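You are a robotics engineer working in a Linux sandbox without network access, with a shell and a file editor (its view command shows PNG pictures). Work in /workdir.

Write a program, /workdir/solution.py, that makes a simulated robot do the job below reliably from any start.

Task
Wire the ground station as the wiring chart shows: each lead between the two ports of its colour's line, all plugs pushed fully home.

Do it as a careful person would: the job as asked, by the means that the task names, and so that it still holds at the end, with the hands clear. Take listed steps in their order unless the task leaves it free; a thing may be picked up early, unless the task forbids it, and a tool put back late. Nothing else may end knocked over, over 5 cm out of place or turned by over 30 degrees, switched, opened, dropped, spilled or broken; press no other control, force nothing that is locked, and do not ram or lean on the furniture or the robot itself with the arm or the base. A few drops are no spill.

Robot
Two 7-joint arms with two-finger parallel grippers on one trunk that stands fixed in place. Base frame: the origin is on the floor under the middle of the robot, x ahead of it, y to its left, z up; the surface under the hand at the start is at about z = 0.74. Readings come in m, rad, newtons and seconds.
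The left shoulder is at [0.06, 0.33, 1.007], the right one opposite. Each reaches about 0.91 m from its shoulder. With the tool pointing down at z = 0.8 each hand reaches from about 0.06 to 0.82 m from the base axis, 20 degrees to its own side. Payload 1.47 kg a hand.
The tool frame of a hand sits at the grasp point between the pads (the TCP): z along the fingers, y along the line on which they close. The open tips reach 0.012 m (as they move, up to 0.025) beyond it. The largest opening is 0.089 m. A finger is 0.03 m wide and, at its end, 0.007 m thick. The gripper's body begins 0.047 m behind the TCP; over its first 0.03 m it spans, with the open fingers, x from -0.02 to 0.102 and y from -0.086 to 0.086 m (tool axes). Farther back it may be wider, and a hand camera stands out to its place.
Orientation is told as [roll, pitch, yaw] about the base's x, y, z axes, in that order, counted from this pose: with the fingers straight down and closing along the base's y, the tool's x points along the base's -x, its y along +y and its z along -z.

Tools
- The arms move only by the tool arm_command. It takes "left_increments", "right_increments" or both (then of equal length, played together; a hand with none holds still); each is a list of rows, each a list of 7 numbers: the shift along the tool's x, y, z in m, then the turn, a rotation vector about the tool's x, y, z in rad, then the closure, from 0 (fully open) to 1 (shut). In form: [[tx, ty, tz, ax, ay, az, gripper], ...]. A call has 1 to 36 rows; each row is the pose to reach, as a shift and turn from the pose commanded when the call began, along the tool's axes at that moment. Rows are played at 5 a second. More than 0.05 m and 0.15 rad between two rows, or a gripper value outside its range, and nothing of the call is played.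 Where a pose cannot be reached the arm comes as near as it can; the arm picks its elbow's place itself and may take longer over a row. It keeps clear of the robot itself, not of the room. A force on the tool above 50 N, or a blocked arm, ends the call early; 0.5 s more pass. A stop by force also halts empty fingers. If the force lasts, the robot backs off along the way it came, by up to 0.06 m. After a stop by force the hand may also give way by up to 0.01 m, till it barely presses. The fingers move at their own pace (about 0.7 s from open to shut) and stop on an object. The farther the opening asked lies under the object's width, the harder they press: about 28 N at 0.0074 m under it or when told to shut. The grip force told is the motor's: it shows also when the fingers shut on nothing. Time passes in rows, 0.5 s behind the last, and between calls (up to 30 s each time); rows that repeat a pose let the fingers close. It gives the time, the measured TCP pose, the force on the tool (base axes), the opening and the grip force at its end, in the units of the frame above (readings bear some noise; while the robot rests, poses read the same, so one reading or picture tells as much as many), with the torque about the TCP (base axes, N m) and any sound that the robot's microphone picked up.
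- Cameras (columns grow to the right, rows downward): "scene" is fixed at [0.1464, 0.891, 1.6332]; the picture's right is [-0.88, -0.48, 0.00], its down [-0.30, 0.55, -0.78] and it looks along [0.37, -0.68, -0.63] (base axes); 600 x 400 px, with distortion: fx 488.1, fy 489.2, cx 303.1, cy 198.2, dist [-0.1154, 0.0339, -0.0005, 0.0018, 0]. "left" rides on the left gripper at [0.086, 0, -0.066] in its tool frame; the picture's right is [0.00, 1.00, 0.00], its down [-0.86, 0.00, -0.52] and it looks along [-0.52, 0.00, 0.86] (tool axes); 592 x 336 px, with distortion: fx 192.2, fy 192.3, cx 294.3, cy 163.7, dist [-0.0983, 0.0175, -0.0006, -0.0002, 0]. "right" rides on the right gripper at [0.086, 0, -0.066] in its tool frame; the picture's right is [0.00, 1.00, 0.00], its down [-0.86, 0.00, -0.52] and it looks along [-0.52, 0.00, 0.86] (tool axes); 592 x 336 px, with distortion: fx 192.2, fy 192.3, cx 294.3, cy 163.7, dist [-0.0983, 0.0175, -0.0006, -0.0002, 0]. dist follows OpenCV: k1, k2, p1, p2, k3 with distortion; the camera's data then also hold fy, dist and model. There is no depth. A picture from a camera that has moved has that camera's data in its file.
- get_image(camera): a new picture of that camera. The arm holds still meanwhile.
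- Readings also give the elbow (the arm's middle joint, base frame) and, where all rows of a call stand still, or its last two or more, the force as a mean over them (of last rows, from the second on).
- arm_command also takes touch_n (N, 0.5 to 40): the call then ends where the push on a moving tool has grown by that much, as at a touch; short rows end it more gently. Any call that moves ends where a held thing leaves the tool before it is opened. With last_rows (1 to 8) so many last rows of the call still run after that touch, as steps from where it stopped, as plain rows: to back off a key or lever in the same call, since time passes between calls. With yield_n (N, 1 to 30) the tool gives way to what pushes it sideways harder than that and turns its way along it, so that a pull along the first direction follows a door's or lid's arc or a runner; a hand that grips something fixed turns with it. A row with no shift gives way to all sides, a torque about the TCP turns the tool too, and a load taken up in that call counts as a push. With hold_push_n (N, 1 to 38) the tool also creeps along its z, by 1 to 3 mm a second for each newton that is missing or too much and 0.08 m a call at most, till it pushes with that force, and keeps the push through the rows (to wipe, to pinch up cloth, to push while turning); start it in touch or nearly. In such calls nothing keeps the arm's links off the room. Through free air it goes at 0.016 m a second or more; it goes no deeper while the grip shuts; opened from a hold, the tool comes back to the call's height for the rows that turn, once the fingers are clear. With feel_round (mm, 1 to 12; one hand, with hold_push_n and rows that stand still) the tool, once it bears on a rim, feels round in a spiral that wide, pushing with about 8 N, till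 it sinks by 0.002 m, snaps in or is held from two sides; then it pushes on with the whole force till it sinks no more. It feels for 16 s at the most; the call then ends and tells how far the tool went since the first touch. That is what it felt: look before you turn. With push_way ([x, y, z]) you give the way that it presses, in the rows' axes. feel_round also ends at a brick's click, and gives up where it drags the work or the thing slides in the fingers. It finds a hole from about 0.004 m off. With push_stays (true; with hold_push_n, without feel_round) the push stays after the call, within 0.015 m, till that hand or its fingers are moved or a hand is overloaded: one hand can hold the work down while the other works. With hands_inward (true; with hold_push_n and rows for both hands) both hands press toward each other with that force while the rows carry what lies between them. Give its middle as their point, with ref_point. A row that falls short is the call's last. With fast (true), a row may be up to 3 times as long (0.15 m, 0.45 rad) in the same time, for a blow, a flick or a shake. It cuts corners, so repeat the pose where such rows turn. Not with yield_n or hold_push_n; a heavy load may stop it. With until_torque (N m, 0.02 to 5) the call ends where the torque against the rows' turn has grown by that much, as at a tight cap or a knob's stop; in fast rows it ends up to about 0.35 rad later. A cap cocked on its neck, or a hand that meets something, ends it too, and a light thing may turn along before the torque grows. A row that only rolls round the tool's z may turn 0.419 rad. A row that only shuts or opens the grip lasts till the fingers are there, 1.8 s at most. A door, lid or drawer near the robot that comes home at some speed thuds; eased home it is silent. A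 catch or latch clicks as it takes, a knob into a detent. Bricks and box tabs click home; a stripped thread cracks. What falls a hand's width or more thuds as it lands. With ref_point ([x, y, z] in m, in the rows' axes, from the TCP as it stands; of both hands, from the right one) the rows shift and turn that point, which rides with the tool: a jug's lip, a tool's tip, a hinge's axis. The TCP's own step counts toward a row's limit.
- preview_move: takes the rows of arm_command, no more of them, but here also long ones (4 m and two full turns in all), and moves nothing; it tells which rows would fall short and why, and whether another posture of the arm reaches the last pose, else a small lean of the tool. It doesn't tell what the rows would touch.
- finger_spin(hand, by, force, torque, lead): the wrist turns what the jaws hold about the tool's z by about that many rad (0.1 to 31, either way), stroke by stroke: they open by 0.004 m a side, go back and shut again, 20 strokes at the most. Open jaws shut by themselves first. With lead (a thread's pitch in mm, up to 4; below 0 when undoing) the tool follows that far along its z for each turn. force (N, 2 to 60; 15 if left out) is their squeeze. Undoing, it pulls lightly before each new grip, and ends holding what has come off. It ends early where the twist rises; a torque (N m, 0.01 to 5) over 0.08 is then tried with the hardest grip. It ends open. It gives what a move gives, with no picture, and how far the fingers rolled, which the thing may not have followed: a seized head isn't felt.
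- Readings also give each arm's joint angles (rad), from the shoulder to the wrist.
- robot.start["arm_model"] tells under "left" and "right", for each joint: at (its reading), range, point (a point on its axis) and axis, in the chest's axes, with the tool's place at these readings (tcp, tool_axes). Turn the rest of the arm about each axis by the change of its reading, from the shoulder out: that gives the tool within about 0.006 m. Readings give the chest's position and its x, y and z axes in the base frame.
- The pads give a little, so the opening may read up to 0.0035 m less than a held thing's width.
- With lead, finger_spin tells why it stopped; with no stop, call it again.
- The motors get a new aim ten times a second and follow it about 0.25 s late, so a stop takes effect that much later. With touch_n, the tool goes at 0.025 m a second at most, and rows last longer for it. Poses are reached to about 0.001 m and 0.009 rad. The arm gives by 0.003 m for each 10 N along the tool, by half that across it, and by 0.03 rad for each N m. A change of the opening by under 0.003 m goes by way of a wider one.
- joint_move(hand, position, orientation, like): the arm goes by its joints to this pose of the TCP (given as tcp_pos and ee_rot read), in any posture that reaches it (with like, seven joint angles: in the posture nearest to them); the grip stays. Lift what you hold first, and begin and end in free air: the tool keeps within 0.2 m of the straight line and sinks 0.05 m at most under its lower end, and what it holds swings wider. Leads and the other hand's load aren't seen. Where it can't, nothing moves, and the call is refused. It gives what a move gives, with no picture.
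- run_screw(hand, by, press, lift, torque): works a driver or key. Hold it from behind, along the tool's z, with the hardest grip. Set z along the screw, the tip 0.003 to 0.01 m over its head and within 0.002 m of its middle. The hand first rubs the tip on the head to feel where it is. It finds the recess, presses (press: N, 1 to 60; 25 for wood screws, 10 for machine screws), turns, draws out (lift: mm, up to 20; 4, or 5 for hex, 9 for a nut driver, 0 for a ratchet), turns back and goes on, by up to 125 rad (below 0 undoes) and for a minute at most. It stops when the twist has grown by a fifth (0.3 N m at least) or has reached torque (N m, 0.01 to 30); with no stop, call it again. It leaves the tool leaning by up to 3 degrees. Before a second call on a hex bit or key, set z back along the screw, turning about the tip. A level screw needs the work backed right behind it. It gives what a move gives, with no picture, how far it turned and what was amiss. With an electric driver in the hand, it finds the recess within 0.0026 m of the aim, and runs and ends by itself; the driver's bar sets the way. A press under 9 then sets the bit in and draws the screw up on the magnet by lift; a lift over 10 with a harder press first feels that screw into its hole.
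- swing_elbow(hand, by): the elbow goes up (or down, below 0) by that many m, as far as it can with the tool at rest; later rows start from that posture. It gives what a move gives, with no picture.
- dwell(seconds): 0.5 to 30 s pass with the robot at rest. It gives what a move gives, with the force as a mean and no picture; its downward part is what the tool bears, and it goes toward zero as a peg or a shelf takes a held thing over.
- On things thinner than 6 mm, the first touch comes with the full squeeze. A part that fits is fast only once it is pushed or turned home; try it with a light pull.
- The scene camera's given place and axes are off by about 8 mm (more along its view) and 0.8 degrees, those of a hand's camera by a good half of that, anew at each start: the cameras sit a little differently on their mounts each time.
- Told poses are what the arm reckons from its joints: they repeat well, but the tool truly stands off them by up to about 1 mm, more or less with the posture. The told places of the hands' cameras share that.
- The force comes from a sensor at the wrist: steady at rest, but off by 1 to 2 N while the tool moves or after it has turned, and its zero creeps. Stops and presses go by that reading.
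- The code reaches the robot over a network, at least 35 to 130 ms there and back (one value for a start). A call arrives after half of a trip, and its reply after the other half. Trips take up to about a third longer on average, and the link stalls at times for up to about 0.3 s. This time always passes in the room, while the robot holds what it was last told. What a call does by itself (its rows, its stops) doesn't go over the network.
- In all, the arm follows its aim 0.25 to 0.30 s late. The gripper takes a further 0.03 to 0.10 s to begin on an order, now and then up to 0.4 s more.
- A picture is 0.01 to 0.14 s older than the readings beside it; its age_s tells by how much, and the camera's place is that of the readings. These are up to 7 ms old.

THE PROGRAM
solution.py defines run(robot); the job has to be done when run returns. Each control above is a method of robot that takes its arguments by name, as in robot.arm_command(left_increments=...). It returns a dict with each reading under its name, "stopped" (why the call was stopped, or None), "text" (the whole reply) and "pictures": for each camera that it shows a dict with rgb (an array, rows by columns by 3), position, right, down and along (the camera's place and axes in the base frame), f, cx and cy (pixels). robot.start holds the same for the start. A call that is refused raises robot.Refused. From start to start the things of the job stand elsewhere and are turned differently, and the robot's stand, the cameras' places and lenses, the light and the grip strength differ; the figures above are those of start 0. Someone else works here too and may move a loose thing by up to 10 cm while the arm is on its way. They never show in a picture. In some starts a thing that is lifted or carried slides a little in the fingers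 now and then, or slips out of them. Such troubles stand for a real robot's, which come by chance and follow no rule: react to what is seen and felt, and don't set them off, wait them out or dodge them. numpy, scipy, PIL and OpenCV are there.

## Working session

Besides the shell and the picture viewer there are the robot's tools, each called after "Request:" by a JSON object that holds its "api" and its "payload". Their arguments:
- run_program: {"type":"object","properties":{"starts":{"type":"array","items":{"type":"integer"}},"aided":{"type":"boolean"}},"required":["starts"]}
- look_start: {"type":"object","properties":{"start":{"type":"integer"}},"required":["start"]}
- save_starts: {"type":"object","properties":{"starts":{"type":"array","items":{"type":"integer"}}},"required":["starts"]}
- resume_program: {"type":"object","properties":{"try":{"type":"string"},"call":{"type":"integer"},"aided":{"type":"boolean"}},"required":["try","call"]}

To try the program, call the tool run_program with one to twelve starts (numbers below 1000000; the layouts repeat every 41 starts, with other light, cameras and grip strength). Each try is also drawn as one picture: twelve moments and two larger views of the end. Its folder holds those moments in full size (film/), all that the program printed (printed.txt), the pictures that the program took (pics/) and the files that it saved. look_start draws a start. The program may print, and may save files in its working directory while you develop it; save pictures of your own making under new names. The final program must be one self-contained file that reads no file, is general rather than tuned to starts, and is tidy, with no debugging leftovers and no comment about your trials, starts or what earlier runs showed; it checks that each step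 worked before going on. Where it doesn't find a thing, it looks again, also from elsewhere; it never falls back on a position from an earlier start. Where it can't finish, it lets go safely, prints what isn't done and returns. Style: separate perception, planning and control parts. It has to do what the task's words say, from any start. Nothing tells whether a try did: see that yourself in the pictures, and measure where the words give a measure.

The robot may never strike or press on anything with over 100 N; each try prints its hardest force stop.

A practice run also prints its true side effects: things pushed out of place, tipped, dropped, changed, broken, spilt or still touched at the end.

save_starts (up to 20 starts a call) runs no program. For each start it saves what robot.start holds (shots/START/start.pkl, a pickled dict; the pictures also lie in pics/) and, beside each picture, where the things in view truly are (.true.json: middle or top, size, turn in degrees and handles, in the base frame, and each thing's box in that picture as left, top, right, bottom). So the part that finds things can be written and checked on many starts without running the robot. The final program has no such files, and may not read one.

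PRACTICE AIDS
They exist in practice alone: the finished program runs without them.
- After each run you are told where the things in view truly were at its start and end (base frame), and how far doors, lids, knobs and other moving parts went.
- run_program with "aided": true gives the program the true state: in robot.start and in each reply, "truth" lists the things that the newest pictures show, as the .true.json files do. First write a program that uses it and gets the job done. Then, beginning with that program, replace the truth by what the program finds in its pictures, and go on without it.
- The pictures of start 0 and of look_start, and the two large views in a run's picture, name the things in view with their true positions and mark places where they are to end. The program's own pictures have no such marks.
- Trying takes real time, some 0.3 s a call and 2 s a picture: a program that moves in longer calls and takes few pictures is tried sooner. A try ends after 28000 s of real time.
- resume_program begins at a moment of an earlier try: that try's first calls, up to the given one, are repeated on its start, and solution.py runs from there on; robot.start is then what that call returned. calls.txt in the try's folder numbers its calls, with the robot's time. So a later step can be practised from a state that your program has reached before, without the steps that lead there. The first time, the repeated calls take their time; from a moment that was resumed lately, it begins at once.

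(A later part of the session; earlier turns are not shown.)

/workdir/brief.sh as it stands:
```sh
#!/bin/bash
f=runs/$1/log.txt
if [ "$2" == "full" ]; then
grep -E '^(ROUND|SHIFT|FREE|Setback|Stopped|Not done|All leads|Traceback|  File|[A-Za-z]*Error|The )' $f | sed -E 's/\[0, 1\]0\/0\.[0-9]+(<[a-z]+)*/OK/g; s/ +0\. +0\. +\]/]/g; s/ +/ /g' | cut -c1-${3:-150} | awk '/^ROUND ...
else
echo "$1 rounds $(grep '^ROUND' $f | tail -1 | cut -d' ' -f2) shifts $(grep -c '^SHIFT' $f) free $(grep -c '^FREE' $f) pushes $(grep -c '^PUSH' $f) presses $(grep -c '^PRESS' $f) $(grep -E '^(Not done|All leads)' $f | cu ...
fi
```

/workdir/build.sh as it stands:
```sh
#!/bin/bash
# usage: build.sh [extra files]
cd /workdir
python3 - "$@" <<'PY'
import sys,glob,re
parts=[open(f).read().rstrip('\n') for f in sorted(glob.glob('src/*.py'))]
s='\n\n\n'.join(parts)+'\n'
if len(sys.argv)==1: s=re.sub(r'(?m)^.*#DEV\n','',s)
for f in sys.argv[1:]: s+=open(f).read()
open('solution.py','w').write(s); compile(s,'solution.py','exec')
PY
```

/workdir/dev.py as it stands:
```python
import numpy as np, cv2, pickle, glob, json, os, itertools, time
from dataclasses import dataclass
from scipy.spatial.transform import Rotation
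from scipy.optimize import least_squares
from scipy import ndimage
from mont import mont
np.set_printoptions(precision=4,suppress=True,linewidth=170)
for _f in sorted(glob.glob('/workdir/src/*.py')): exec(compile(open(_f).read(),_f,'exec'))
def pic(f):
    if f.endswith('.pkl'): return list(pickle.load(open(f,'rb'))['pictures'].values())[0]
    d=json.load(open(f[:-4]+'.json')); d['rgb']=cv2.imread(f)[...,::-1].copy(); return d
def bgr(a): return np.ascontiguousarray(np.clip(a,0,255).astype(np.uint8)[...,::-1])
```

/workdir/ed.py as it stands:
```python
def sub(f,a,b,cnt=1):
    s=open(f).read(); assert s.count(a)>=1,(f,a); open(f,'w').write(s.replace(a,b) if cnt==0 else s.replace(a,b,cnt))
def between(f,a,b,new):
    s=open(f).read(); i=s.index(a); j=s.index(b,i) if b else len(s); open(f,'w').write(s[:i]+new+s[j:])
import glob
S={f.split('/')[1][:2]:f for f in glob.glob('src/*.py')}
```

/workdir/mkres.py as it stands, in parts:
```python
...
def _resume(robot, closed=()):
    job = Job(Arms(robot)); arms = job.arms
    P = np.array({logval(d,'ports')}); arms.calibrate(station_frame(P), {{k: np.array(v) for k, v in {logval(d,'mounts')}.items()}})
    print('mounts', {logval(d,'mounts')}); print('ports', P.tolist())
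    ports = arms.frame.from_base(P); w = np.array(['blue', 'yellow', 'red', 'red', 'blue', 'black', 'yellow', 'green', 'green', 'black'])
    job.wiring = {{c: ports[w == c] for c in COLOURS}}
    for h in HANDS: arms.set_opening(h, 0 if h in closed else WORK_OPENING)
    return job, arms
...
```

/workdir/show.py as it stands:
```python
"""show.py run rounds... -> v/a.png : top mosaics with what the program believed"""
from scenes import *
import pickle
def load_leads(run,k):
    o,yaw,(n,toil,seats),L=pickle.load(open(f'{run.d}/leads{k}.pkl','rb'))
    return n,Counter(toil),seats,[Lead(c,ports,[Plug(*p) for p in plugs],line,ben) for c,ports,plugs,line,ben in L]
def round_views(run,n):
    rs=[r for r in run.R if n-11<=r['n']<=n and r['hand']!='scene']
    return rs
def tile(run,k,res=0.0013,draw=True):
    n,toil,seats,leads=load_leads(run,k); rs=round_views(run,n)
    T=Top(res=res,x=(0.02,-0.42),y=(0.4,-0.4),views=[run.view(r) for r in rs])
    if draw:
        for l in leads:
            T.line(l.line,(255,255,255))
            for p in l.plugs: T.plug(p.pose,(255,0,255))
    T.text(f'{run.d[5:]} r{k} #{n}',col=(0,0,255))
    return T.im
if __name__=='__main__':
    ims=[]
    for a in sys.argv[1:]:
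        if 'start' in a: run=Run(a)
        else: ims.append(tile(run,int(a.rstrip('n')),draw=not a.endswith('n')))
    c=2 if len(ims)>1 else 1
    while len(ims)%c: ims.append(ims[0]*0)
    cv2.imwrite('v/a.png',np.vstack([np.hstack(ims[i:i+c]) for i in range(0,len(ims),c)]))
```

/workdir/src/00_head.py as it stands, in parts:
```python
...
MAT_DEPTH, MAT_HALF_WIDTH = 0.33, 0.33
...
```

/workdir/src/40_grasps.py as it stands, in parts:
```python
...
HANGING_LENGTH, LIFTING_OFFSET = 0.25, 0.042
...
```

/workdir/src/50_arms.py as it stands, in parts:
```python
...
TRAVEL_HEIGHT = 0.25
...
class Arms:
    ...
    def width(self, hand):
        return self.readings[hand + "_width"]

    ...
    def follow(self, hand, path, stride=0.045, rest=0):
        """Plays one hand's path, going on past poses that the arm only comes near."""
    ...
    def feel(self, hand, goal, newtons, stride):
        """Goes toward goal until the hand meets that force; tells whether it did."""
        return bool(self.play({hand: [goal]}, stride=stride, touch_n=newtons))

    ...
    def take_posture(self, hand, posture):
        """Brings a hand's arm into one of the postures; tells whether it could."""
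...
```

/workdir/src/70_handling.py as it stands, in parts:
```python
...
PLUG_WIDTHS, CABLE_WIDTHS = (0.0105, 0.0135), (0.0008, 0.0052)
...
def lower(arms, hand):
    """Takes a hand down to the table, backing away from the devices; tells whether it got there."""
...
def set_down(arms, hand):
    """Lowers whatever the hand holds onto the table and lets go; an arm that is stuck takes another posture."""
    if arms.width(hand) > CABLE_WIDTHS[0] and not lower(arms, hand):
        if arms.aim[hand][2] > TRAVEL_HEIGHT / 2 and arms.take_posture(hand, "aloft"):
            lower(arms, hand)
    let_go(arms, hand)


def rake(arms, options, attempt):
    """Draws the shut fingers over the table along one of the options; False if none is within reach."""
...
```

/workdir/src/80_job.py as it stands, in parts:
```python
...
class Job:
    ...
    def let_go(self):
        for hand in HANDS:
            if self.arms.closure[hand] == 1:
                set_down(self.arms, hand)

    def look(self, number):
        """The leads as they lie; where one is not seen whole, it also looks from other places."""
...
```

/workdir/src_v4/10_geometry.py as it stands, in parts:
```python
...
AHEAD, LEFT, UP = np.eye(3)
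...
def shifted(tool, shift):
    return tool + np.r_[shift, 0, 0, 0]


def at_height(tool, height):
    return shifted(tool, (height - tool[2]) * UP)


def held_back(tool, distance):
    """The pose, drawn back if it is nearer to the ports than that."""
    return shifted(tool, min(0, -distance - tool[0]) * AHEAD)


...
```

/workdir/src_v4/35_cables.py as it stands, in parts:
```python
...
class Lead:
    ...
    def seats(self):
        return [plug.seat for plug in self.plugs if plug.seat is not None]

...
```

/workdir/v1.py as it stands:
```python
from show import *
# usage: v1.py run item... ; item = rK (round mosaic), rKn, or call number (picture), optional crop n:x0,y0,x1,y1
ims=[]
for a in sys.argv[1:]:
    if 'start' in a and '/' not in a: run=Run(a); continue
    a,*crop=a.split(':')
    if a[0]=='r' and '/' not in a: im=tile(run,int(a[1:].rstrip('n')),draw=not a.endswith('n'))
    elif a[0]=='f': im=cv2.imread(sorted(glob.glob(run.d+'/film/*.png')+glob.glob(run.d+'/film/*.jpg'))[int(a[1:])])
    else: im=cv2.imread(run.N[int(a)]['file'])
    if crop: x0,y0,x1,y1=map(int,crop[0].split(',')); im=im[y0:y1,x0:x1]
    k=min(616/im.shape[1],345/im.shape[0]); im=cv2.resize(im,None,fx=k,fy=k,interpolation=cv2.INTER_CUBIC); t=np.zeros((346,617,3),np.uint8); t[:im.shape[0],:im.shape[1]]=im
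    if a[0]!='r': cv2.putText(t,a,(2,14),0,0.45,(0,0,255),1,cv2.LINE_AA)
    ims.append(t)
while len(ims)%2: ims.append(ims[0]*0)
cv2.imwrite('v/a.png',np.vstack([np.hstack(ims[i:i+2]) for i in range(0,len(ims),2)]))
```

Request:
{"api": "resume_program", "payload": {"try": "019_start832", "call": 447}}

```text
start 832: the program ran to its end; ended at 1265 s after 493 calls; force stops 0; side effects: none; picture: runs/020_start832/film.png
truly, at the start (base frame, m): red lead middle [0.329, 0.003, 0.744]; red plug middle [0.45, 0.039, 0.746], turned -82.0 degrees; red plug middle [0.45, -0.01, 0.746], turned -88.0 degrees; blue lead middle [0.334, -0.209, 0.743]; blue plug middle [0.457, -0.189, 0.746], turned -93.0 degrees; blue plug middle [0.454, -0.241, 0.746], turned -93.0 degrees; black lead middle [0.333, 0.072, 0.743]; black plug middle [0.436, 0.157, 0.746], turned -61.0 degrees; black plug middle [0.442, 0.106, 0.746], turned -56.0 degrees; yellow lead middle [0.342, -0.072, 0.744]; yellow plug middle [0.466, -0.093, 0.746], turned -111.0 degrees; yellow plug middle [0.449, -0.142, 0.746], turned -112.0 degrees; green lead middle [0.294, 0.303, 0.743]; green plug middle [0.417, 0.272, 0.746], turned -116.0 degrees; green plug middle [0.394, 0.226, 0.746], turned -116.0 degrees; signal booster middle [0.33, 0.454, 0.769], turned -90.0 degrees
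truly, at the end (base frame, m): red lead middle [0.406, 0.121, 0.754]; red plug middle [0.525, 0.16, 0.774], turned -89.0 degrees; red plug middle [0.525, 0.086, 0.774], turned -89.0 degrees; blue lead middle [0.42, 0.161, 0.759]; blue plug middle [0.525, 0.28, 0.774], turned -89.0 degrees; blue plug middle [0.525, 0.042, 0.774], turned -89.0 degrees; black lead middle [0.423, -0.13, 0.764]; black plug middle [0.525, -0.002, 0.775], turned -90.0 degrees; black plug middle [0.525, -0.258, 0.774], turned -90.0 degrees; yellow lead middle [0.44, 0.083, 0.763]; yellow plug middle [0.527, 0.236, 0.774], turned -89.0 degrees; yellow plug middle [0.527, -0.07, 0.774], turned -90.0 degrees; green lead middle [0.406, -0.165, 0.759]; green plug middle [0.527, -0.21, 0.774], turned 90.0 degrees; green plug middle [0.527, -0.114, 0.774], turned 90.0 degrees; wiring chart middle [0.757, -0.015, 0.903], turned -97.0 degrees
```

```bash
cd /workdir && ./brief.sh 020_start832 full 150 0 9; python3 v1.py 020_start832 r1 r2 r3 r4; cat > exp8.py <<'EOF'
def _run(robot):
    job, arms = _resume(robot, ['left'])
    job.seats['red'] = {0, 1}; job.seats['yellow'] = {0, 1}
    job.let_go(); job.look(0)
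EOF
python3 mkres.py 019_start832 exp8.py
```

```text
ROUND 0 14 redOK yellowOK green[]2/0.33 blue[]2/0.38<yel black[]2/0.39
ROUND 0 26 redOK yellowOK green[]2/0.31 blue[]2/0.38<yel black[]2/0.39
FREE rake right [-0.0431 -0.14 0.0304 0. 0.42 0. ] [-0.1731 -0.14 0.0304 0. 0.42 0. ]
ROUND 1 53 redOK yellowOK green[]2/0.40<yel blue[]2/0.38<yel black[]2/0.39<gre
SHIFT green right [-0.1166 -0.0123 0.0336 -2.8856] [-0.305 -0.22 0.0295 -1.5708] 0.012
ROUND 2 88 redOK yellowOK green[]2/0.39 blue[]2/0.39<yel black[]2/0.38
ROUND 3 128 redOK yellowOK green[0]1/0.39 blue[]2/0.38<yel black[]2/0.39<gre
ROUND 4 169 redOK yellowOK greenOK blue[]2/0.38<yel black[]2/0.39
ROUND 5 214 redOK yellowOK greenOK blue[]2/0.38<yel black[0]1/0.38
ROUND 6 254 redOK yellowOK greenOK blue[]2/0.38<yel blackOK
SHIFT blue left [-0.3096 0.1171 0.0255 1.6499] [-0.328 0.18 0.0295 1.9708] 0.023
ROUND 7 289 redOK yellowOK greenOK blue[]2/0.39 blackOK
ROUND 8 329 redOK yellowOK greenOK blue[0]1/0.39 blackOK
ROUND 9 370 redOK yellowOK greenOK blueOK blackOK
```

View /workdir/v/a.png

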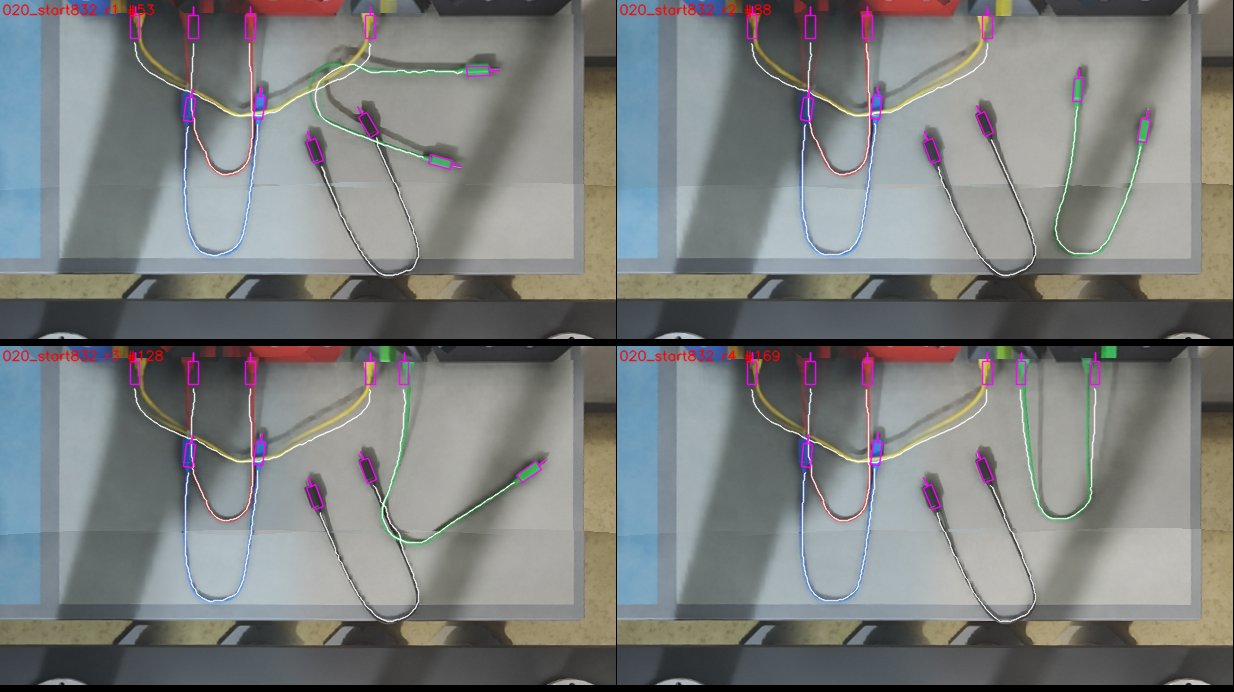

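Request:
{"api": "resume_program", "payload": {"try": "019_start832", "call": 441}}

```text
start 832: the program ran to its end; ended at 647 s after 22 calls; force stops 0; side effects: none; picture: runs/021_start832/film.png
truly, at the start (base frame, m): red lead middle [0.329, 0.003, 0.744]; red plug middle [0.45, 0.039, 0.746], turned -82.0 degrees; red plug middle [0.45, -0.01, 0.746], turned -88.0 degrees; blue lead middle [0.334, -0.209, 0.743]; blue plug middle [0.457, -0.189, 0.746], turned -93.0 degrees; blue plug middle [0.454, -0.241, 0.746], turned -93.0 degrees; black lead middle [0.333, 0.072, 0.743]; black plug middle [0.436, 0.157, 0.746], turned -61.0 degrees; black plug middle [0.442, 0.106, 0.746], turned -56.0 degrees; yellow lead middle [0.342, -0.072, 0.744]; yellow plug middle [0.466, -0.093, 0.746], turned -111.0 degrees; yellow plug middle [0.449, -0.142, 0.746], turned -112.0 degrees; green lead middle [0.294, 0.303, 0.743]; green plug middle [0.417, 0.272, 0.746], turned -116.0 degrees; green plug middle [0.394, 0.226, 0.746], turned -116.0 degrees; signal booster middle [0.33, 0.454, 0.769], turned -90.0 degrees
truly, at the end (base frame, m): red lead middle [0.407, 0.121, 0.752]; red plug middle [0.525, 0.16, 0.774], turned -90.0 degrees; red plug middle [0.525, 0.086, 0.774], turned -90.0 degrees; blue lead middle [0.3, 0.128, 0.743]; blue plug middle [0.419, 0.164, 0.757], turned -96.0 degrees; blue plug middle [0.421, 0.074, 0.746], turned -95.0 degrees; black lead middle [0.27, -0.079, 0.743]; black plug middle [0.363, 0.005, 0.746], turned -69.0 degrees; black plug middle [0.398, -0.065, 0.746], turned -65.0 degrees; yellow lead middle [0.441, 0.084, 0.761]; yellow plug middle [0.527, 0.236, 0.774], turned -90.0 degrees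; yellow plug middle [0.527, -0.07, 0.774], turned -90.0 degrees; green lead middle [0.316, -0.125, 0.745]; green plug middle [0.428, -0.143, 0.746], turned -116.0 degrees; green plug middle [0.43, -0.205, 0.746], turned -120.0 degrees; wiring chart middle [0.757, -0.015, 0.903], turned -97.0 degrees
```

```bash
cd /workdir && grep -v -E "candidate|mounts|ports" runs/021_start832/log.txt | head -16 | cut -c1-220; python3 v1.py 021_start832 r0 f-1
```

```text
  #1 arm t=625.1 real=3 l [0.4435,-0.194,1.014] [0.009,-0.014,1.568] F[0.4,0.4,-0.6] w0.0029 e1.06    left hand out of reach, approached as far as the arm can: row 2 (row 2: joint 4 at its end (1 is at the shoulder); sho
  #2 arm t=626.0 real=5 l [0.4418,-0.195,1.0116] [0.013,-0.019,1.567] F[-0.4,0.3,-0.2] w0.0029 e1.06    left hand out of reach, approached as far as the arm can: row 1 (row 1: joint 4 at its end (1 is at the shoulder); s
  #3 arm t=626.9 real=7 l [0.4403,-0.1963,1.0096] [0.013,-0.021,1.567] F[-0.1,0.5,-0.5] w0.0029 e1.06    left hand out of reach, approached as far as the arm can: row 1 (row 1: joint 4 at its end (1 is at the shoulder); 
  #4 arm t=627.7 real=9 l [0.4389,-0.1971,1.0075] [0.013,-0.019,1.567] F[-0.3,0.4,-1.1] w0.0029 e1.05    left hand out of reach, approached as far as the arm can: row 1 (row 1: joint 4 at its end (1 is at the shoulder); 
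  #5 arm t=628.9 real=13 l [0.44,-0.198,1.0] [0.019,-0.031,1.567] F[0.4,0.0,-0.1] w0.0029 e1.05 {'touch_n': 3}   left hand out of reach, approached as far as the arm can: row 3 (row 3: joint 4 at its end (1 is at the sho
The left arm cannot take its aloft posture: it found no way there; nothing moved
  #7 arm t=630.4 real=16 l [0.44,-0.198,1.0001] [0.019,-0.031,1.567] F[0.3,-0.2,0.0] w0.0227 e1.05    
  #8 arm t=632.6 real=18 l [0.4397,-0.1962,1.0499] [0.012,-0.022,1.565] F[0.4,0.0,0.2] w0.0227 e1.14    
  #9 joi t=635.6 real=21 l [0.3998,0.2204,0.9993] [0.001,0.0,-0.004] F[0.0,-0.4,0.5] w0.0227 e1.27 {'hand': 'left', 'position': [0.4, 0.22, 1.0], 'orientation': [0, 0, 0], 'like': [1.3, -0.6, -0.8, 2.3, -0.4, 1.3, -2.4]}
  #10 joi t=637.8 real=22 r [0.3998,-0.2215,0.9998] [-0.002,0.004,0.002] F[0.3,-0.3,-0.2] w0.0223 e1.27 {'hand': 'right', 'position': [0.4, -0.22, 1.0], 'orientation': [0, 0, 0], 'like': [1.3, -0.6, -0.8, 2.3, -0.4, 1.3,
  #11 arm t=640.4 real=24 l [0.4243,0.2802,0.9208] [-0.002,-0.098,0.002] F[0.1,0.0,0.3] w0.0227 e1.27 r [0.4253,-0.0772,0.9201] [0.002,-0.1,0.0] F[0.0,0.0,-0.4] w0.0223 e1.30    
  #12 image left [0.3319 0.2805 0.9779]
  #13 image right [ 0.3323 -0.0779  0.9784]
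  #14 arm t=642.6 real=28 l [0.2553,0.2803,0.9207] [-0.003,0.103,0.003] F[0.4,-0.3,0.5] w0.0227 e1.18 r [0.2551,-0.0772,0.92] [0.002,0.096,-0.004] F[0.2,0.1,-0.3] w0.0223 e1.28    
  #15 image left [0.1765 0.2804 0.9948]
  #16 image right [ 0.1749 -0.0775  0.995 ]
```

View /workdir/v/a.png

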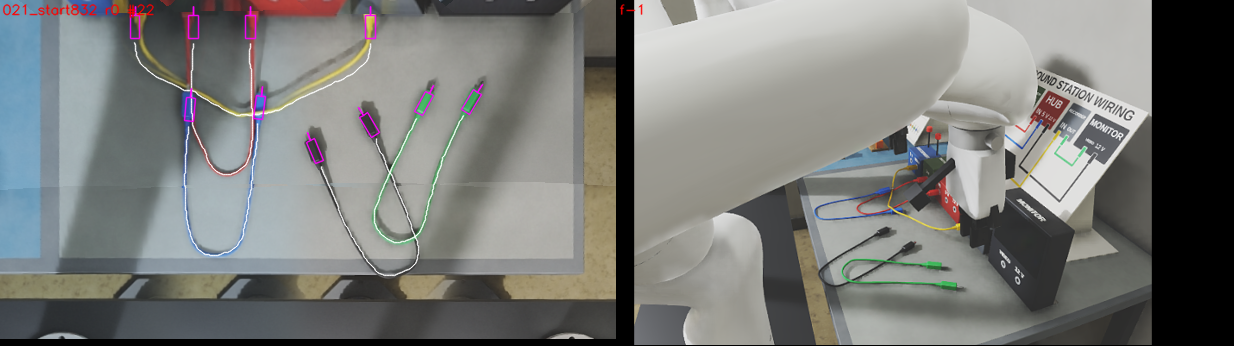

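```bash
cd /workdir && python3 - <<'EOF'
from ed import *
between(S['70'],'def set_down(','def rake(','''def set_down(arms, hand):
    """Lowers whatever the hand holds onto the table and lets go; an arm that is stuck takes another posture."""
    if arms.width(hand) > CABLE_WIDTHS[0] and not lower(arms, hand):
        arms.follow(hand, [shifted(arms.aim[hand], 0.07 * UP)], stride=0.02)
        if arms.aim[hand][2] > TRAVEL_HEIGHT:
            arms.take_posture(hand, "aloft")
        lower(arms, hand)
    let_go(arms, hand)


''')
EOF
python3 mkres.py 019_start832 exp8.py
```

```text
(no output)
```

Request:
{"api": "resume_program", "payload": {"try": "019_start832", "call": 441}}

```text
start 832: the program ran to its end; ended at 657 s after 29 calls; force stops 0; side effects: station green lead is still touched; picture: runs/022_start832/film.png
truly, at the start (base frame, m): red lead middle [0.329, 0.003, 0.744]; red plug middle [0.45, 0.039, 0.746], turned -82.0 degrees; red plug middle [0.45, -0.01, 0.746], turned -88.0 degrees; blue lead middle [0.334, -0.209, 0.743]; blue plug middle [0.457, -0.189, 0.746], turned -93.0 degrees; blue plug middle [0.454, -0.241, 0.746], turned -93.0 degrees; black lead middle [0.333, 0.072, 0.743]; black plug middle [0.436, 0.157, 0.746], turned -61.0 degrees; black plug middle [0.442, 0.106, 0.746], turned -56.0 degrees; yellow lead middle [0.342, -0.072, 0.744]; yellow plug middle [0.466, -0.093, 0.746], turned -111.0 degrees; yellow plug middle [0.449, -0.142, 0.746], turned -112.0 degrees; green lead middle [0.294, 0.303, 0.743]; green plug middle [0.417, 0.272, 0.746], turned -116.0 degrees; green plug middle [0.394, 0.226, 0.746], turned -116.0 degrees; signal booster middle [0.33, 0.454, 0.769], turned -90.0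 degrees
truly, at the end (base frame, m): red lead middle [0.407, 0.121, 0.752]; red plug middle [0.525, 0.16, 0.774], turned -90.0 degrees; red plug middle [0.525, 0.086, 0.774], turned -90.0 degrees; blue lead middle [0.3, 0.128, 0.743]; blue plug middle [0.419, 0.164, 0.757], turned -96.0 degrees; blue plug middle [0.422, 0.074, 0.746], turned -97.0 degrees; black lead middle [0.27, -0.079, 0.743]; black plug middle [0.363, 0.005, 0.746], turned -69.0 degrees; black plug middle [0.398, -0.065, 0.746], turned -65.0 degrees; yellow lead middle [0.441, 0.084, 0.761]; yellow plug middle [0.527, 0.236, 0.774], turned -90.0 degrees; yellow plug middle [0.527, -0.07, 0.774], turned -90.0 degrees; green lead middle [0.239, 0.059, 0.745]; green plug middle [0.372, 0.07, 0.748], turned -84.0 degrees; green plug middle [0.326, 0.094, 0.749], turned -43.0 degrees; wiring chart middle [0.757, -0.015, 0.903], turned -97.0 degrees
```

```bash
cd /workdir && grep -v -E "candidate|mounts|ports" runs/022_start832/log.txt | sed -n 5,16p | cut -c1-200; python3 v1.py 022_start832 r0 f-1
```

```text
  #5 arm t=628.9 real=11 l [0.44,-0.1982,1.0001] [0.019,-0.031,1.567] F[0.3,0.0,-0.1] w0.0029 e1.05 {'touch_n': 3}   left hand out of reach, approached as far as the arm can: row 3 (row 3: joint 4 at 
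  #6 arm t=630.3 real=14 l [0.4398,-0.1973,1.0436] [0.018,-0.03,1.567] F[-0.1,-0.1,-0.3] w0.0029 e1.14    left hand out of reach, approached as far as the arm can: row 3 (row 3: the arm is stretched; 
  #7 arm t=631.1 real=16 l [0.4387,-0.1967,1.0453] [0.019,-0.03,1.567] F[0.3,0.0,-0.4] w0.0029 e1.14    left hand out of reach, approached as far as the arm can: row 1 (row 1: the arm is stretched; sh
  #8 arm t=632.0 real=18 l [0.439,-0.1956,1.0459] [0.019,-0.03,1.567] F[-0.2,-0.6,-0.1] w0.0029 e1.14    left hand out of reach, approached as far as the arm can: row 1 (row 1: the arm is stretched; s
  #9 arm t=632.8 real=20 l [0.4388,-0.1957,1.0479] [0.018,-0.028,1.568] F[0.0,0.1,0.3] w0.0029 e1.14    left hand out of reach, approached as far as the arm can: row 1 (row 1: the arm is stretched; sh
  #10 joi t=635.6 real=27 l [0.3998,0.0999,1.0798] [0.0,-0.003,0.002] F[0.3,0.0,0.2] w0.0029 e1.30 {'hand': 'left', 'position': [0.4, 0.1, 1.08], 'orientation': [0, 0, 0], 'like': [1.3, -0.6, -0.8, 2.
  #11 arm t=639.8 real=38 l [0.234,0.1005,0.7915] [0.0,-0.003,0.002] F[-0.5,-0.5,0.4] w0.0029 e1.30    
  #12 arm t=641.5 real=41 l [0.2343,0.1005,0.7723] [0.0,-0.003,0.003] F[0.1,0.3,0.7] w0.0029 e1.30 {'touch_n': 3}   
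  #13 arm t=642.9 real=44 l [0.2343,0.1006,0.7723] [0.0,-0.003,0.003] F[0.2,-0.1,0.2] w0.0227 e1.30    
  #14 arm t=644.1 real=47 l [0.2339,0.1009,0.8221] [0.0,-0.003,0.003] F[-0.1,-0.3,0.0] w0.0227 e1.29    
  #15 arm t=645.7 real=51 l [0.2342,0.1008,0.9916] [-0.002,-0.005,0.005] F[0.2,-0.2,0.1] w0.0227 e1.26    
  #16 joi t=647.0 real=54 l [0.4009,0.2202,1.0005] [-0.002,0.004,0.0] F[0.3,-0.1,-0.1] w0.0227 e1.27 {'hand': 'left', 'position': [0.4, 0.22, 1.0], 'orientation': [0, 0, 0], 'like': [1.3, -0.6, -0.8, 
```

View /workdir/v/a.png

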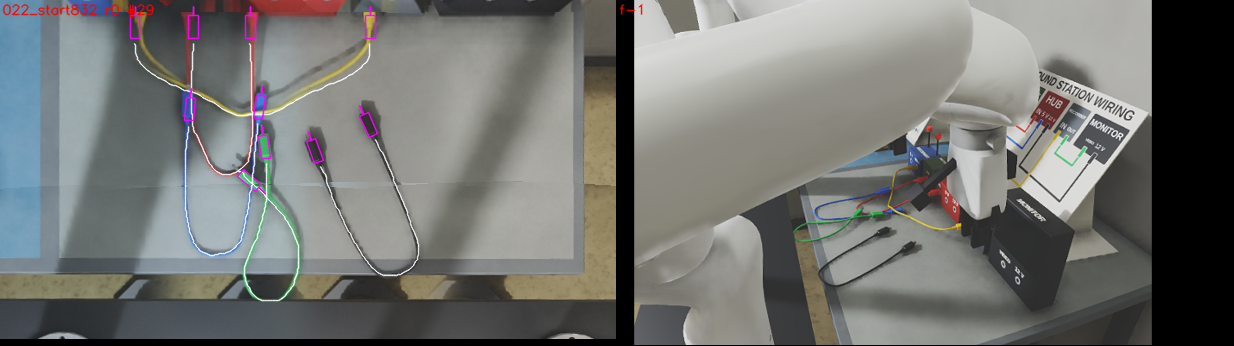

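```bash
cd /workdir && python3 - <<'EOF'
from ed import *
between(S['70'],'def lower(','def set_down(','''def lower(arms, hand):
    """Takes a hand down to the table, backing away once a hanging lead touches; tells whether it got there."""
    top = held_back(arms.aim[hand], 0.09)
    touching = at_height(top, min(top[2], 0.85 * HANGING_LENGTH))
    low = held_back(at_height(top, 0.05), min(0.7 * touching[2] - top[0], MAT_DEPTH - 0.04))
    arms.follow(hand, [top, touching, low], stride=0.02)
    arms.feel(hand, at_height(arms.aim[hand], 0.031), 3, 0.004)
    return arms.aim[hand][2] < 0.06


''')
EOF
python3 mkres.py 019_start832 exp8.py;  rm -f /tmp/sim400.txt; (nohup python3 sim.py 160 600 > /tmp/sim400.txt 2>&1 &)
```

```text
(no output)
```

Request:
{"api": "resume_program", "payload": {"try": "019_start832", "call": 441}}

```text
start 832: the program ran to its end; ended at 658 s after 29 calls; force stops 0; side effects: none; picture: runs/023_start832/film.png
truly, at the start (base frame, m): red lead middle [0.329, 0.003, 0.744]; red plug middle [0.45, 0.039, 0.746], turned -82.0 degrees; red plug middle [0.45, -0.01, 0.746], turned -88.0 degrees; blue lead middle [0.334, -0.209, 0.743]; blue plug middle [0.457, -0.189, 0.746], turned -93.0 degrees; blue plug middle [0.454, -0.241, 0.746], turned -93.0 degrees; black lead middle [0.333, 0.072, 0.743]; black plug middle [0.436, 0.157, 0.746], turned -61.0 degrees; black plug middle [0.442, 0.106, 0.746], turned -56.0 degrees; yellow lead middle [0.342, -0.072, 0.744]; yellow plug middle [0.466, -0.093, 0.746], turned -111.0 degrees; yellow plug middle [0.449, -0.142, 0.746], turned -112.0 degrees; green lead middle [0.294, 0.303, 0.743]; green plug middle [0.417, 0.272, 0.746], turned -116.0 degrees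; green plug middle [0.394, 0.226, 0.746], turned -116.0 degrees; signal booster middle [0.33, 0.454, 0.769], turned -90.0 degrees
truly, at the end (base frame, m): red lead middle [0.407, 0.121, 0.752]; red plug middle [0.525, 0.16, 0.774], turned -90.0 degrees; red plug middle [0.525, 0.086, 0.774], turned -90.0 degrees; blue lead middle [0.3, 0.128, 0.743]; blue plug middle [0.419, 0.164, 0.756], turned -96.0 degrees; blue plug middle [0.421, 0.074, 0.746], turned -95.0 degrees; black lead middle [0.27, -0.079, 0.743]; black plug middle [0.363, 0.005, 0.746], turned -69.0 degrees; black plug middle [0.398, -0.065, 0.746], turned -65.0 degrees; yellow lead middle [0.441, 0.084, 0.761]; yellow plug middle [0.527, 0.236, 0.774], turned -90.0 degrees; yellow plug middle [0.527, -0.07, 0.774], turned -90.0 degrees; green lead middle [0.295, 0.082, 0.747]; green plug middle [0.435, 0.113, 0.748], turned -86.0 degrees; green plug middle [0.386, 0.098, 0.747], turned -58.0 degrees; wiring chart middle [0.757, -0.015, 0.903], turned -97.0 degrees
```

```bash
cd /workdir && ./brief.sh 019_start426 full 130 | grep -B1 FREE; ./brief.sh 019_start423 full 130 | grep -B1 FREE;  ./brief.sh 019_start429 full 130 | grep -B2 Setb; ./brief.sh 019_start417 full 130 | grep -B2 Setb
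```

```text
ROUND 12 499 redOK yellowOK greenOK blue[1]1/0.38 black[]2/0.38
FREE blue left [-0.1589 0.1224 0.0265 0.4232] [-0.1757 0.2287 0.0295 0.0274] 0.012
--
ROUND 15 610 redOK yellowOK greenOK blueOK black[0]1/0.38
FREE black right [-0.1603 -0.085 0.0255 -0.5519] [-0.1607 -0.1687 0.0295 -0.013] 0.023
ROUND 16 641 redOK yellowOK greenOK blueOK black[0]1/0.38
FREE black right [-0.162 -0.1677 0.0255 -0.7494] [-0.1307 -0.2587 0.0295 -0.0877] 0.023
ROUND 17 672 redOK yellowOK greenOK blueOK black[0]1/0.38
FREE black right [-0.134 -0.241 0.0255 -0.7156] [-0.1307 -0.2587 0.0295 -0.0238] 0.023
ROUND 16 638 redOK yellowOK greenOK blue[]2/0.39 black[0]1/0.39
FREE black right [-0.1571 -0.0775 0.0255 -0.3867] [-0.1457 -0.1694 0.0295 -0.0429] 0.023
ROUND 17 669 redOK yellowOK greenOK blue[]2/0.39 black[0]1/0.39
FREE black right [-0.146 -0.1718 0.0275 -0.5414] [-0.1307 -0.2594 0.0295 -0.0391] 0.023
--
ROUND 21 820 redOK yellowOK greenOK blue[0]1/0.39 blackOK
FREE blue left [-0.2037 0.1804 0.0255 2.0756] [-0.2847 0.1775 0.0295 2.9756] 0.023
ROUND 22 851 redOK yellowOK greenOK blue[0]1/0.39 blackOK
FREE blue left [-0.2624 0.1799 0.0255 2.6417] [-0.2657 0.171 0.0295 3.0627] 0.023
ROUND 11 458 redOK yellowOK green[]2/0.38 blue[]2/0.39 black[]2/0.39
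SHIFT blue right [-0.2819 -0.3641 0.0214 -1.0254] [-0.305 0. 0.0295 -1.5708] 0.023
Setback: a finger came down on something.
ROUND 12 482 redOK yellowOK green[]2/0.38 blue[]2/0.39 black[]2/0.39
SHIFT blue right [-0.2734 -0.3741 0.021 -0.5677] [-0.305 0. 0.0295 -1.5708] 0.023
Setback: a finger came down on something.
ROUND 5 223 redOK yellow[]2/0.38 green[]2/0.39 blue[]2/0.39<bla black[]2/0.38
SHIFT green left [-0.2651 0.3625 0.0215 0.9945] [-0.305 0.2 0.0295 1.9708] 0.023
Setback: a finger came down on something.
```

```bash
cd /workdir && tail -30 /tmp/sim400.txt; wc -l src/*; pgrep -fa sim.py | head
```

```text
   40 src/00_head.py
  153 src/10_geometry.py
  103 src/20_ports.py
   42 src/25_chart.py
  197 src/30_leads.py
  172 src/35_cables.py
  264 src/40_grasps.py
  240 src/45_order.py
  163 src/50_arms.py
   85 src/60_looking.py
  177 src/70_handling.py
  154 src/80_job.py
 1790 total
```

```bash
cd /workdir && cat src/40_grasps.py
```

```text
# ============================================================================ planning: grasps and paths

TILT = 0.42
HOLD = pose_carrying([FINGER_HALF_WIDTH, 0, FINGER_REACH], [-0.0164, 0, -0.005], 0, TILT)[:3]
HAND_CORNERS = np.array([(x, side * y, z) for side in (1, -1) for x, y, z in (
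    (-0.015, 0.019, 0.0255), (0.015, 0.019, 0.0255), (-0.02, 0.075, -0.047), (0.02, 0.075, -0.047),
    (-0.058, 0.035, -0.065), (0.102, 0.04, -0.047))])
WRIST_LENGTH, ARM_REACH = 0.247, 0.7  # Short of full stretch, where the elbow could fold the wrong way.
HANGING_LENGTH, LIFTING_OFFSET = 0.25, 0.042


@dataclass
class CableGrasp:
    """A grasp across a cable: run is how far along it from its middle, inward points into the lead's loop."""
    point: np.ndarray
    inward: float
    run: float = 0.0
    opening: float = WORK_OPENING

    @property
    def offset(self):
        return abs(self.run)

    @property
    def cost(self):
        return self.offset + 14 * max(self.offset - 0.015, 0) + 0.15 * (self.opening < WORK_OPENING)

    def tool(self, side):
        return pose(self.point + (FINGER_REACH - CABLE_RADIUS) * UP, wrapped(self.inward + side * np.pi / 2))


@dataclass
class Option:
    """One way to do a step: the hand, its path and how far its fingers open for the grasp."""
    hand: str
    path: list
    opening: float = WORK_OPENING


def within_reach(frame, hand, tool, leeway=0.0):
    """A quick estimate of whether a hand can take a pose; with leeway it may come nearer to the trunk."""
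    tip, wrist = frame.to_base([tool[:3], tool[:3] - WRIST_LENGTH * tool_axes(tool)[:, 2]]) * [1, SIDE[hand], 1]
    return length(wrist - SHOULDER) < ARM_REACH and max(0.2 - tip[0], 0.18 - length((tip - SHOULDER)[:2])) < leeway


def clear_of_devices(tool):
    return (tool[0] + HAND_CORNERS @ tool_axes(tool)[0]).max() < -0.003


def clearance(tool, balls, opening=WORK_OPENING):
    """How far the fingers, the slot between them and the camera stay from the balls."""
    x, y, z = ((balls[:, :3] - tool[:3]) @ tool_axes(tool)).T
    fingers = np.max([np.abs(x) - FINGER_HALF_WIDTH, np.abs(y) - opening / 2 - FINGER_THICKNESS,
                      z - FINGER_REACH - 0.002], 0)
    camera = np.max([np.abs(x - 0.06) - 0.045, np.abs(y) - 0.035, z + 0.047], 0)
    return np.min(np.minimum(fingers, camera) - balls[:, 3], initial=np.inf)


def plug_grasp(plug_pose):
    """The tool pose that holds a plug at this pose."""
    yaw, pitch = plug_pose[3:5]
    return pose(plug_pose[:3] + attitude([yaw, pitch, 0]) @ HOLD, yaw, TILT + pitch)


def resting(plug):
    """A loose plug's pose, without the error in height and pitch where it plainly lies flat."""
    x, y, z, yaw, pitch, _ = plug.pose
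    if z < BODY_WIDTH / 2 + 0.0015 and abs(pitch) < 0.07:
        return pose([x, y, BODY_WIDTH / 2], yaw)
    return pose([x, y, max(z, (BODY_WIDTH + BODY_LENGTH * abs(pitch)) / 2)], yaw, pitch)


def hindrances(plug, lead, leads):
    """What keeps the fingers from a plug: the colours of leads, and "place" if it is unseen or at the devices."""
    tool = plug_grasp(resting(plug))
    found = set() if plug.likeness and clear_of_devices(tool) else {"place"}
    for other in leads:
        balls = other.balls()
        if other is lead:
            balls = balls[distances(balls[:, :2], plug.along(np.linspace(-0.04, 0.02, 13))[:, :2]) > 0.007]
        if clearance(tool, balls) < 0.0005:
            found.add(other.colour)
    return found


def winding(line):
    """Above zero where a line runs anticlockwise, seen from above."""
    return np.cross(line - line[0], np.roll(line, -1, 0) - line[0])[:, 2].sum()


def balls_of_others(lead, leads):
    return np.concatenate([np.empty((0, 4))] + [other.balls() for other in leads if other is not lead])


def cable_grasps(lead, leads):
    """The grasps with room for the fingers along a lead's cable, the best for lifting it first."""
    line, own, others = lead.line, lead.balls(), balls_of_others(lead, leads)
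    first, last = (8 if end < len(lead.plugs) else 18 for end in range(2))
    grasps = []
    for index in range(first, LINE_POINTS - last, 2):
        point = line[index - 5:index + 6].mean(0)
        lowest = CABLE_RADIUS if on_mat(point, 0.03) else min(point[2], CABLE_RADIUS)
        point[2] = max(point[2] - 0.009, lowest)
        inward = bearing(line[index + 5] - line[index - 5]) + np.copysign(np.pi / 2, winding(line))
        grasp = CableGrasp(point, inward, (index / (LINE_POINTS - 1) - 0.5) * CABLE_LENGTH)
        balls = np.r_[others, np.delete(own, np.s_[max(index - 12, 0):min(index + 13, LINE_POINTS)], 0)]
        balls[:, 2] = np.maximum(balls[:, 2], CABLE_RADIUS) + 0.007
        if clearance(grasp.tool(1), balls) < 0.002:
            grasp.opening = NARROW_OPENING
        if (clearance(grasp.tool(1), balls, grasp.opening) > 0.001
                and any(clear_of_devices(grasp.tool(side)) for side in (1, -1))):
            grasps.append(grasp)
    return sorted(grasps, key=lambda grasp: grasp.cost)


def shortlist(grasps):
    """A few of the best grasps that differ from each other."""
    return grasps[:13:3]


def hoist_path(lead, grasp, side):
    """The way on which the hand peels a lead off the table until it hangs clear, without dragging its plugs."""
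    forward, height = (lead.line[[0, -1]].mean(0) - grasp.point) * [1, 1, 0], HANGING_LENGTH + grasp.offset
    return [shifted(grasp.tool(side), along * forward + up * height * UP)
            for along, up in ((0.18, 0.4), (0.59, 0.8), (1, 1), (0.9, 1.16))]


def can_lift(frame, hand, lead, grasp):
    return grasp.offset < LIFTING_OFFSET and all(
        within_reach(frame, hand, tool) for tool in [grasp.tool(1), *hoist_path(lead, grasp, 1)[2:]])


def laying_path(grasp, side, spot):
    """The way on which the hand lays a hanging lead down, plugs first, to end at the spot."""
    yaw = grasp.tool(side)[3]
    end = pose(spot[:3] + (FINGER_REACH + 0.004) * UP, yaw + wrapped(spot[3] + side * np.pi / 2 - yaw))
    scale = 1 + grasp.offset / HANGING_LENGTH
    forward = heading(spot[3]) * min(0.215 * scale, (-0.085 - spot[0]) / np.cos(spot[3]))
    return [shifted(end, along * forward + up * scale * UP) for along, up in (
        (0.9, 0.285), (1, 0.245), (1, 0.215), (0.68, 0.17), (0.28, 0.1), (0.04, 0.012), (0, 0))]


def hopping_path(grasp, side, place, turn, height):
    """The way on which the hand takes a piece of cable to a place nearby, while the rest stays on the table."""
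    start = grasp.tool(side)
    end = pose([*place[:2], FINGER_REACH + 0.004], start[3] + turn)
    return [at_height(start, end[2] + height), shifted(end, height * UP), shifted(end, 0.012 * UP), end]


def roomy_place(places, piece, lead, leads, wanted):
    """Of the places near the wanted one, that which leaves the most room around piece (points about the place)."""
    room = distances(places[:, None, :2] + piece[:, :2], balls_of_others(lead, leads)[:, :2]).min(1)
    return places[np.argmax(np.minimum(room, 0.04) - 0.15 * length(places - wanted))]


def nudge_shift(lead, leads):
    """A short shift of a lead that frees the middle of its cable and keeps it on the mat."""
    shifts = np.array([distance * heading(yaw) for distance in (0.035, 0.05, 0.07, 0.1)
                       for yaw in np.arange(0, 2 * np.pi, np.pi / 12)])
    moved = lead.balls()[:, :3] + shifts[:, None]
    astray = (~on_mat(moved, 0.01) | (moved[..., 0] > -0.02)).sum(1)
    middle = lead.line[LINE_POINTS // 2 - 5:LINE_POINTS // 2 + 6]
    return roomy_place(shifts[astray == astray.min()], middle, lead, leads, 0)


def free_place(frame, lead, leads, plug, seat, span):
    """A place for a second plug, within span of the first, from which one hand can plug it in; or None."""
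    port, partner = lead.ports[seat], lead.ports[1 - seat]
    places = [np.array([x, y, BODY_WIDTH / 2]) for x in np.arange(-0.22, -0.07, 0.015)
              for y in port[1] + np.arange(-0.2, 0.2, 0.01)]
    places = [place for place in places if on_mat(place, -0.02) and length(place - partner) < span
              and (place - partner)[1] / (port - partner)[1] > 0.4
              and any(all(within_reach(frame, hand, plug_grasp(pose(end))) for end in (place, port)) for hand in HANDS)]
    if not places:
        return None
    wanted = (plug.pose[:3] + port - 0.1 * AHEAD) / 2
    return roomy_place(np.array(places), np.outer([-0.03, 0, 0.02], AHEAD), lead, leads, wanted)


def nearest_hands(frame, point):
    return sorted(HANDS, key=lambda hand: -SIDE[hand] * frame.to_base(point)[1])


def ranked(costed):
    return [option for _, option in sorted(costed, key=lambda pair: pair[0])]


def cable_options(frame, grasps, onward):
    """The ways to take one of the grasps and go on along onward(grasp, side), the best first."""
    options = []
    for number, grasp in enumerate(shortlist(grasps)):
        for rank, hand in enumerate(nearest_hands(frame, (grasp.point + onward(grasp, 1)[-1][:3]) / 2)):
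            for side in (1, -1):
                path = [shifted(grasp.tool(side), 0.07 * UP), grasp.tool(side)] + onward(grasp, side)
                if (clear_of_devices(path[1]) and clear_of_devices(path[-1])
                        and all(within_reach(frame, hand, tool, 0.015) for tool in path)):
                    cost = number ** 2 / 2 + 2 * rank + 4 * (side != SIDE[hand])
                    options.append((cost, Option(hand, path, grasp.opening)))
    return ranked(options)


def shift_options(frame, lead, leads, spot):
    """The ways to lift a lead by the middle of its cable, carry it hanging and lay it down at spot."""
    return cable_options(frame, [grasp for grasp in cable_grasps(lead, leads) if grasp.offset < LIFTING_OFFSET],
                         lambda grasp, side: hoist_path(lead, grasp, side) + laying_path(grasp, side, spot))


def handy_grasps(frame, lead, leads):
    return [grasp for grasp in cable_grasps(lead, leads)
            if on_mat(grasp.point, 0.01) and any(within_reach(frame, hand, grasp.tool(1)) for hand in HANDS)]


def nudge_options(frame, lead, leads):
    """The ways to draw a lead aside so that it can be lifted by its middle."""
    shift = nudge_shift(lead, leads)
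    return cable_options(frame, handy_grasps(frame, lead, leads),
                         lambda grasp, side: hopping_path(grasp, side, grasp.point + shift, 0, 0.02))


def raking_options(frame, lead, leads):
    """The ways to draw a lead away from the devices with the tips of the shut fingers, the farthest first."""
    own, others = lead.balls(), balls_of_others(lead, leads)
    near_and_low = own[(own[:, 0] > -0.09) & (own[:, 2] < 0.02)]
    options = []
    for x, y in product((-0.016, -0.03, -0.045), np.unique(near_and_low[:, 1].round(2))):
        lane = [plug_grasp(pose([x - back, y, BODY_WIDTH / 2])) for back in np.arange(0, 0.131, 0.01)]
        lane = list(takewhile(lambda tool: clearance(tool, others, 0) > 0.002, lane))
        idle = len(list(takewhile(lambda tool: clearance(tool, own, 0) > -0.004, lane)))
        if len(lane) > idle + 1 and clearance(lane[0], own, 0) > 0.002:
            cost = idle - len(lane) + 30 * np.abs(lead.line[[0, -1], 1] - y).min()
            options.append((cost, Option(nearest_hands(frame, lane[0][:3])[0],
                                         [shifted(lane[0], 0.1 * UP - 0.02 * AHEAD), lane[0], lane[-1]])))
    return ranked(options)[:6]


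def towing_options(frame, lead, leads, plug, place):
    """The ways to take the loose plug of a half wired lead to a place, by the cable behind it."""

    def onward(grasp, side):
        rest, yaw = CABLE_LENGTH / 2 - grasp.run + 0.02, bearing(plug.pose[:3] - grasp.point)
        turn = np.clip(-yaw, -0.9, 0.9) * ramp(rest, 0.12, 0.07)
        return hopping_path(grasp, side, place - rest * heading(yaw + turn), turn, min(0.02 + rest, 0.09))

    grasps = [grasp for grasp in handy_grasps(frame, lead, leads) if grasp.run > 0 and all(
        length(tool[:3] - lead.plugs[0].tail) < 0.9 * (CABLE_LENGTH / 2 + grasp.run) for tool in onward(grasp, 1))]
    return cable_options(frame, sorted(grasps, key=lambda grasp: -grasp.run), onward)


def freeing_options(frame, lead, leads, plug, seat):
    """The ways to take a second plug that cannot go straight to its port to a better place."""
    for share in (0.68, 0.58, 0.48):
        place = free_place(frame, lead, leads, plug, seat, share * CABLE_LENGTH)
        options = [] if place is None else towing_options(frame, lead, leads, plug, place)
        if options:
            return options
    return []


def plug_options(frame, plug, port):
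    """The ways to take a loose plug to a port."""
    start, end = plug_grasp(resting(plug)), plug_grasp(pose(port - 0.01 * AHEAD))
    return [Option(hand, [shifted(start, 0.09 * UP), start, at_height(start, 0.095), at_height(end, 0.095), end])
            for hand in nearest_hands(frame, (start[:3] + port) / 2 + 0.1 * start[3] * LEFT)
            if within_reach(frame, hand, start, 0.015) and within_reach(frame, hand, end, 0.015)]
```

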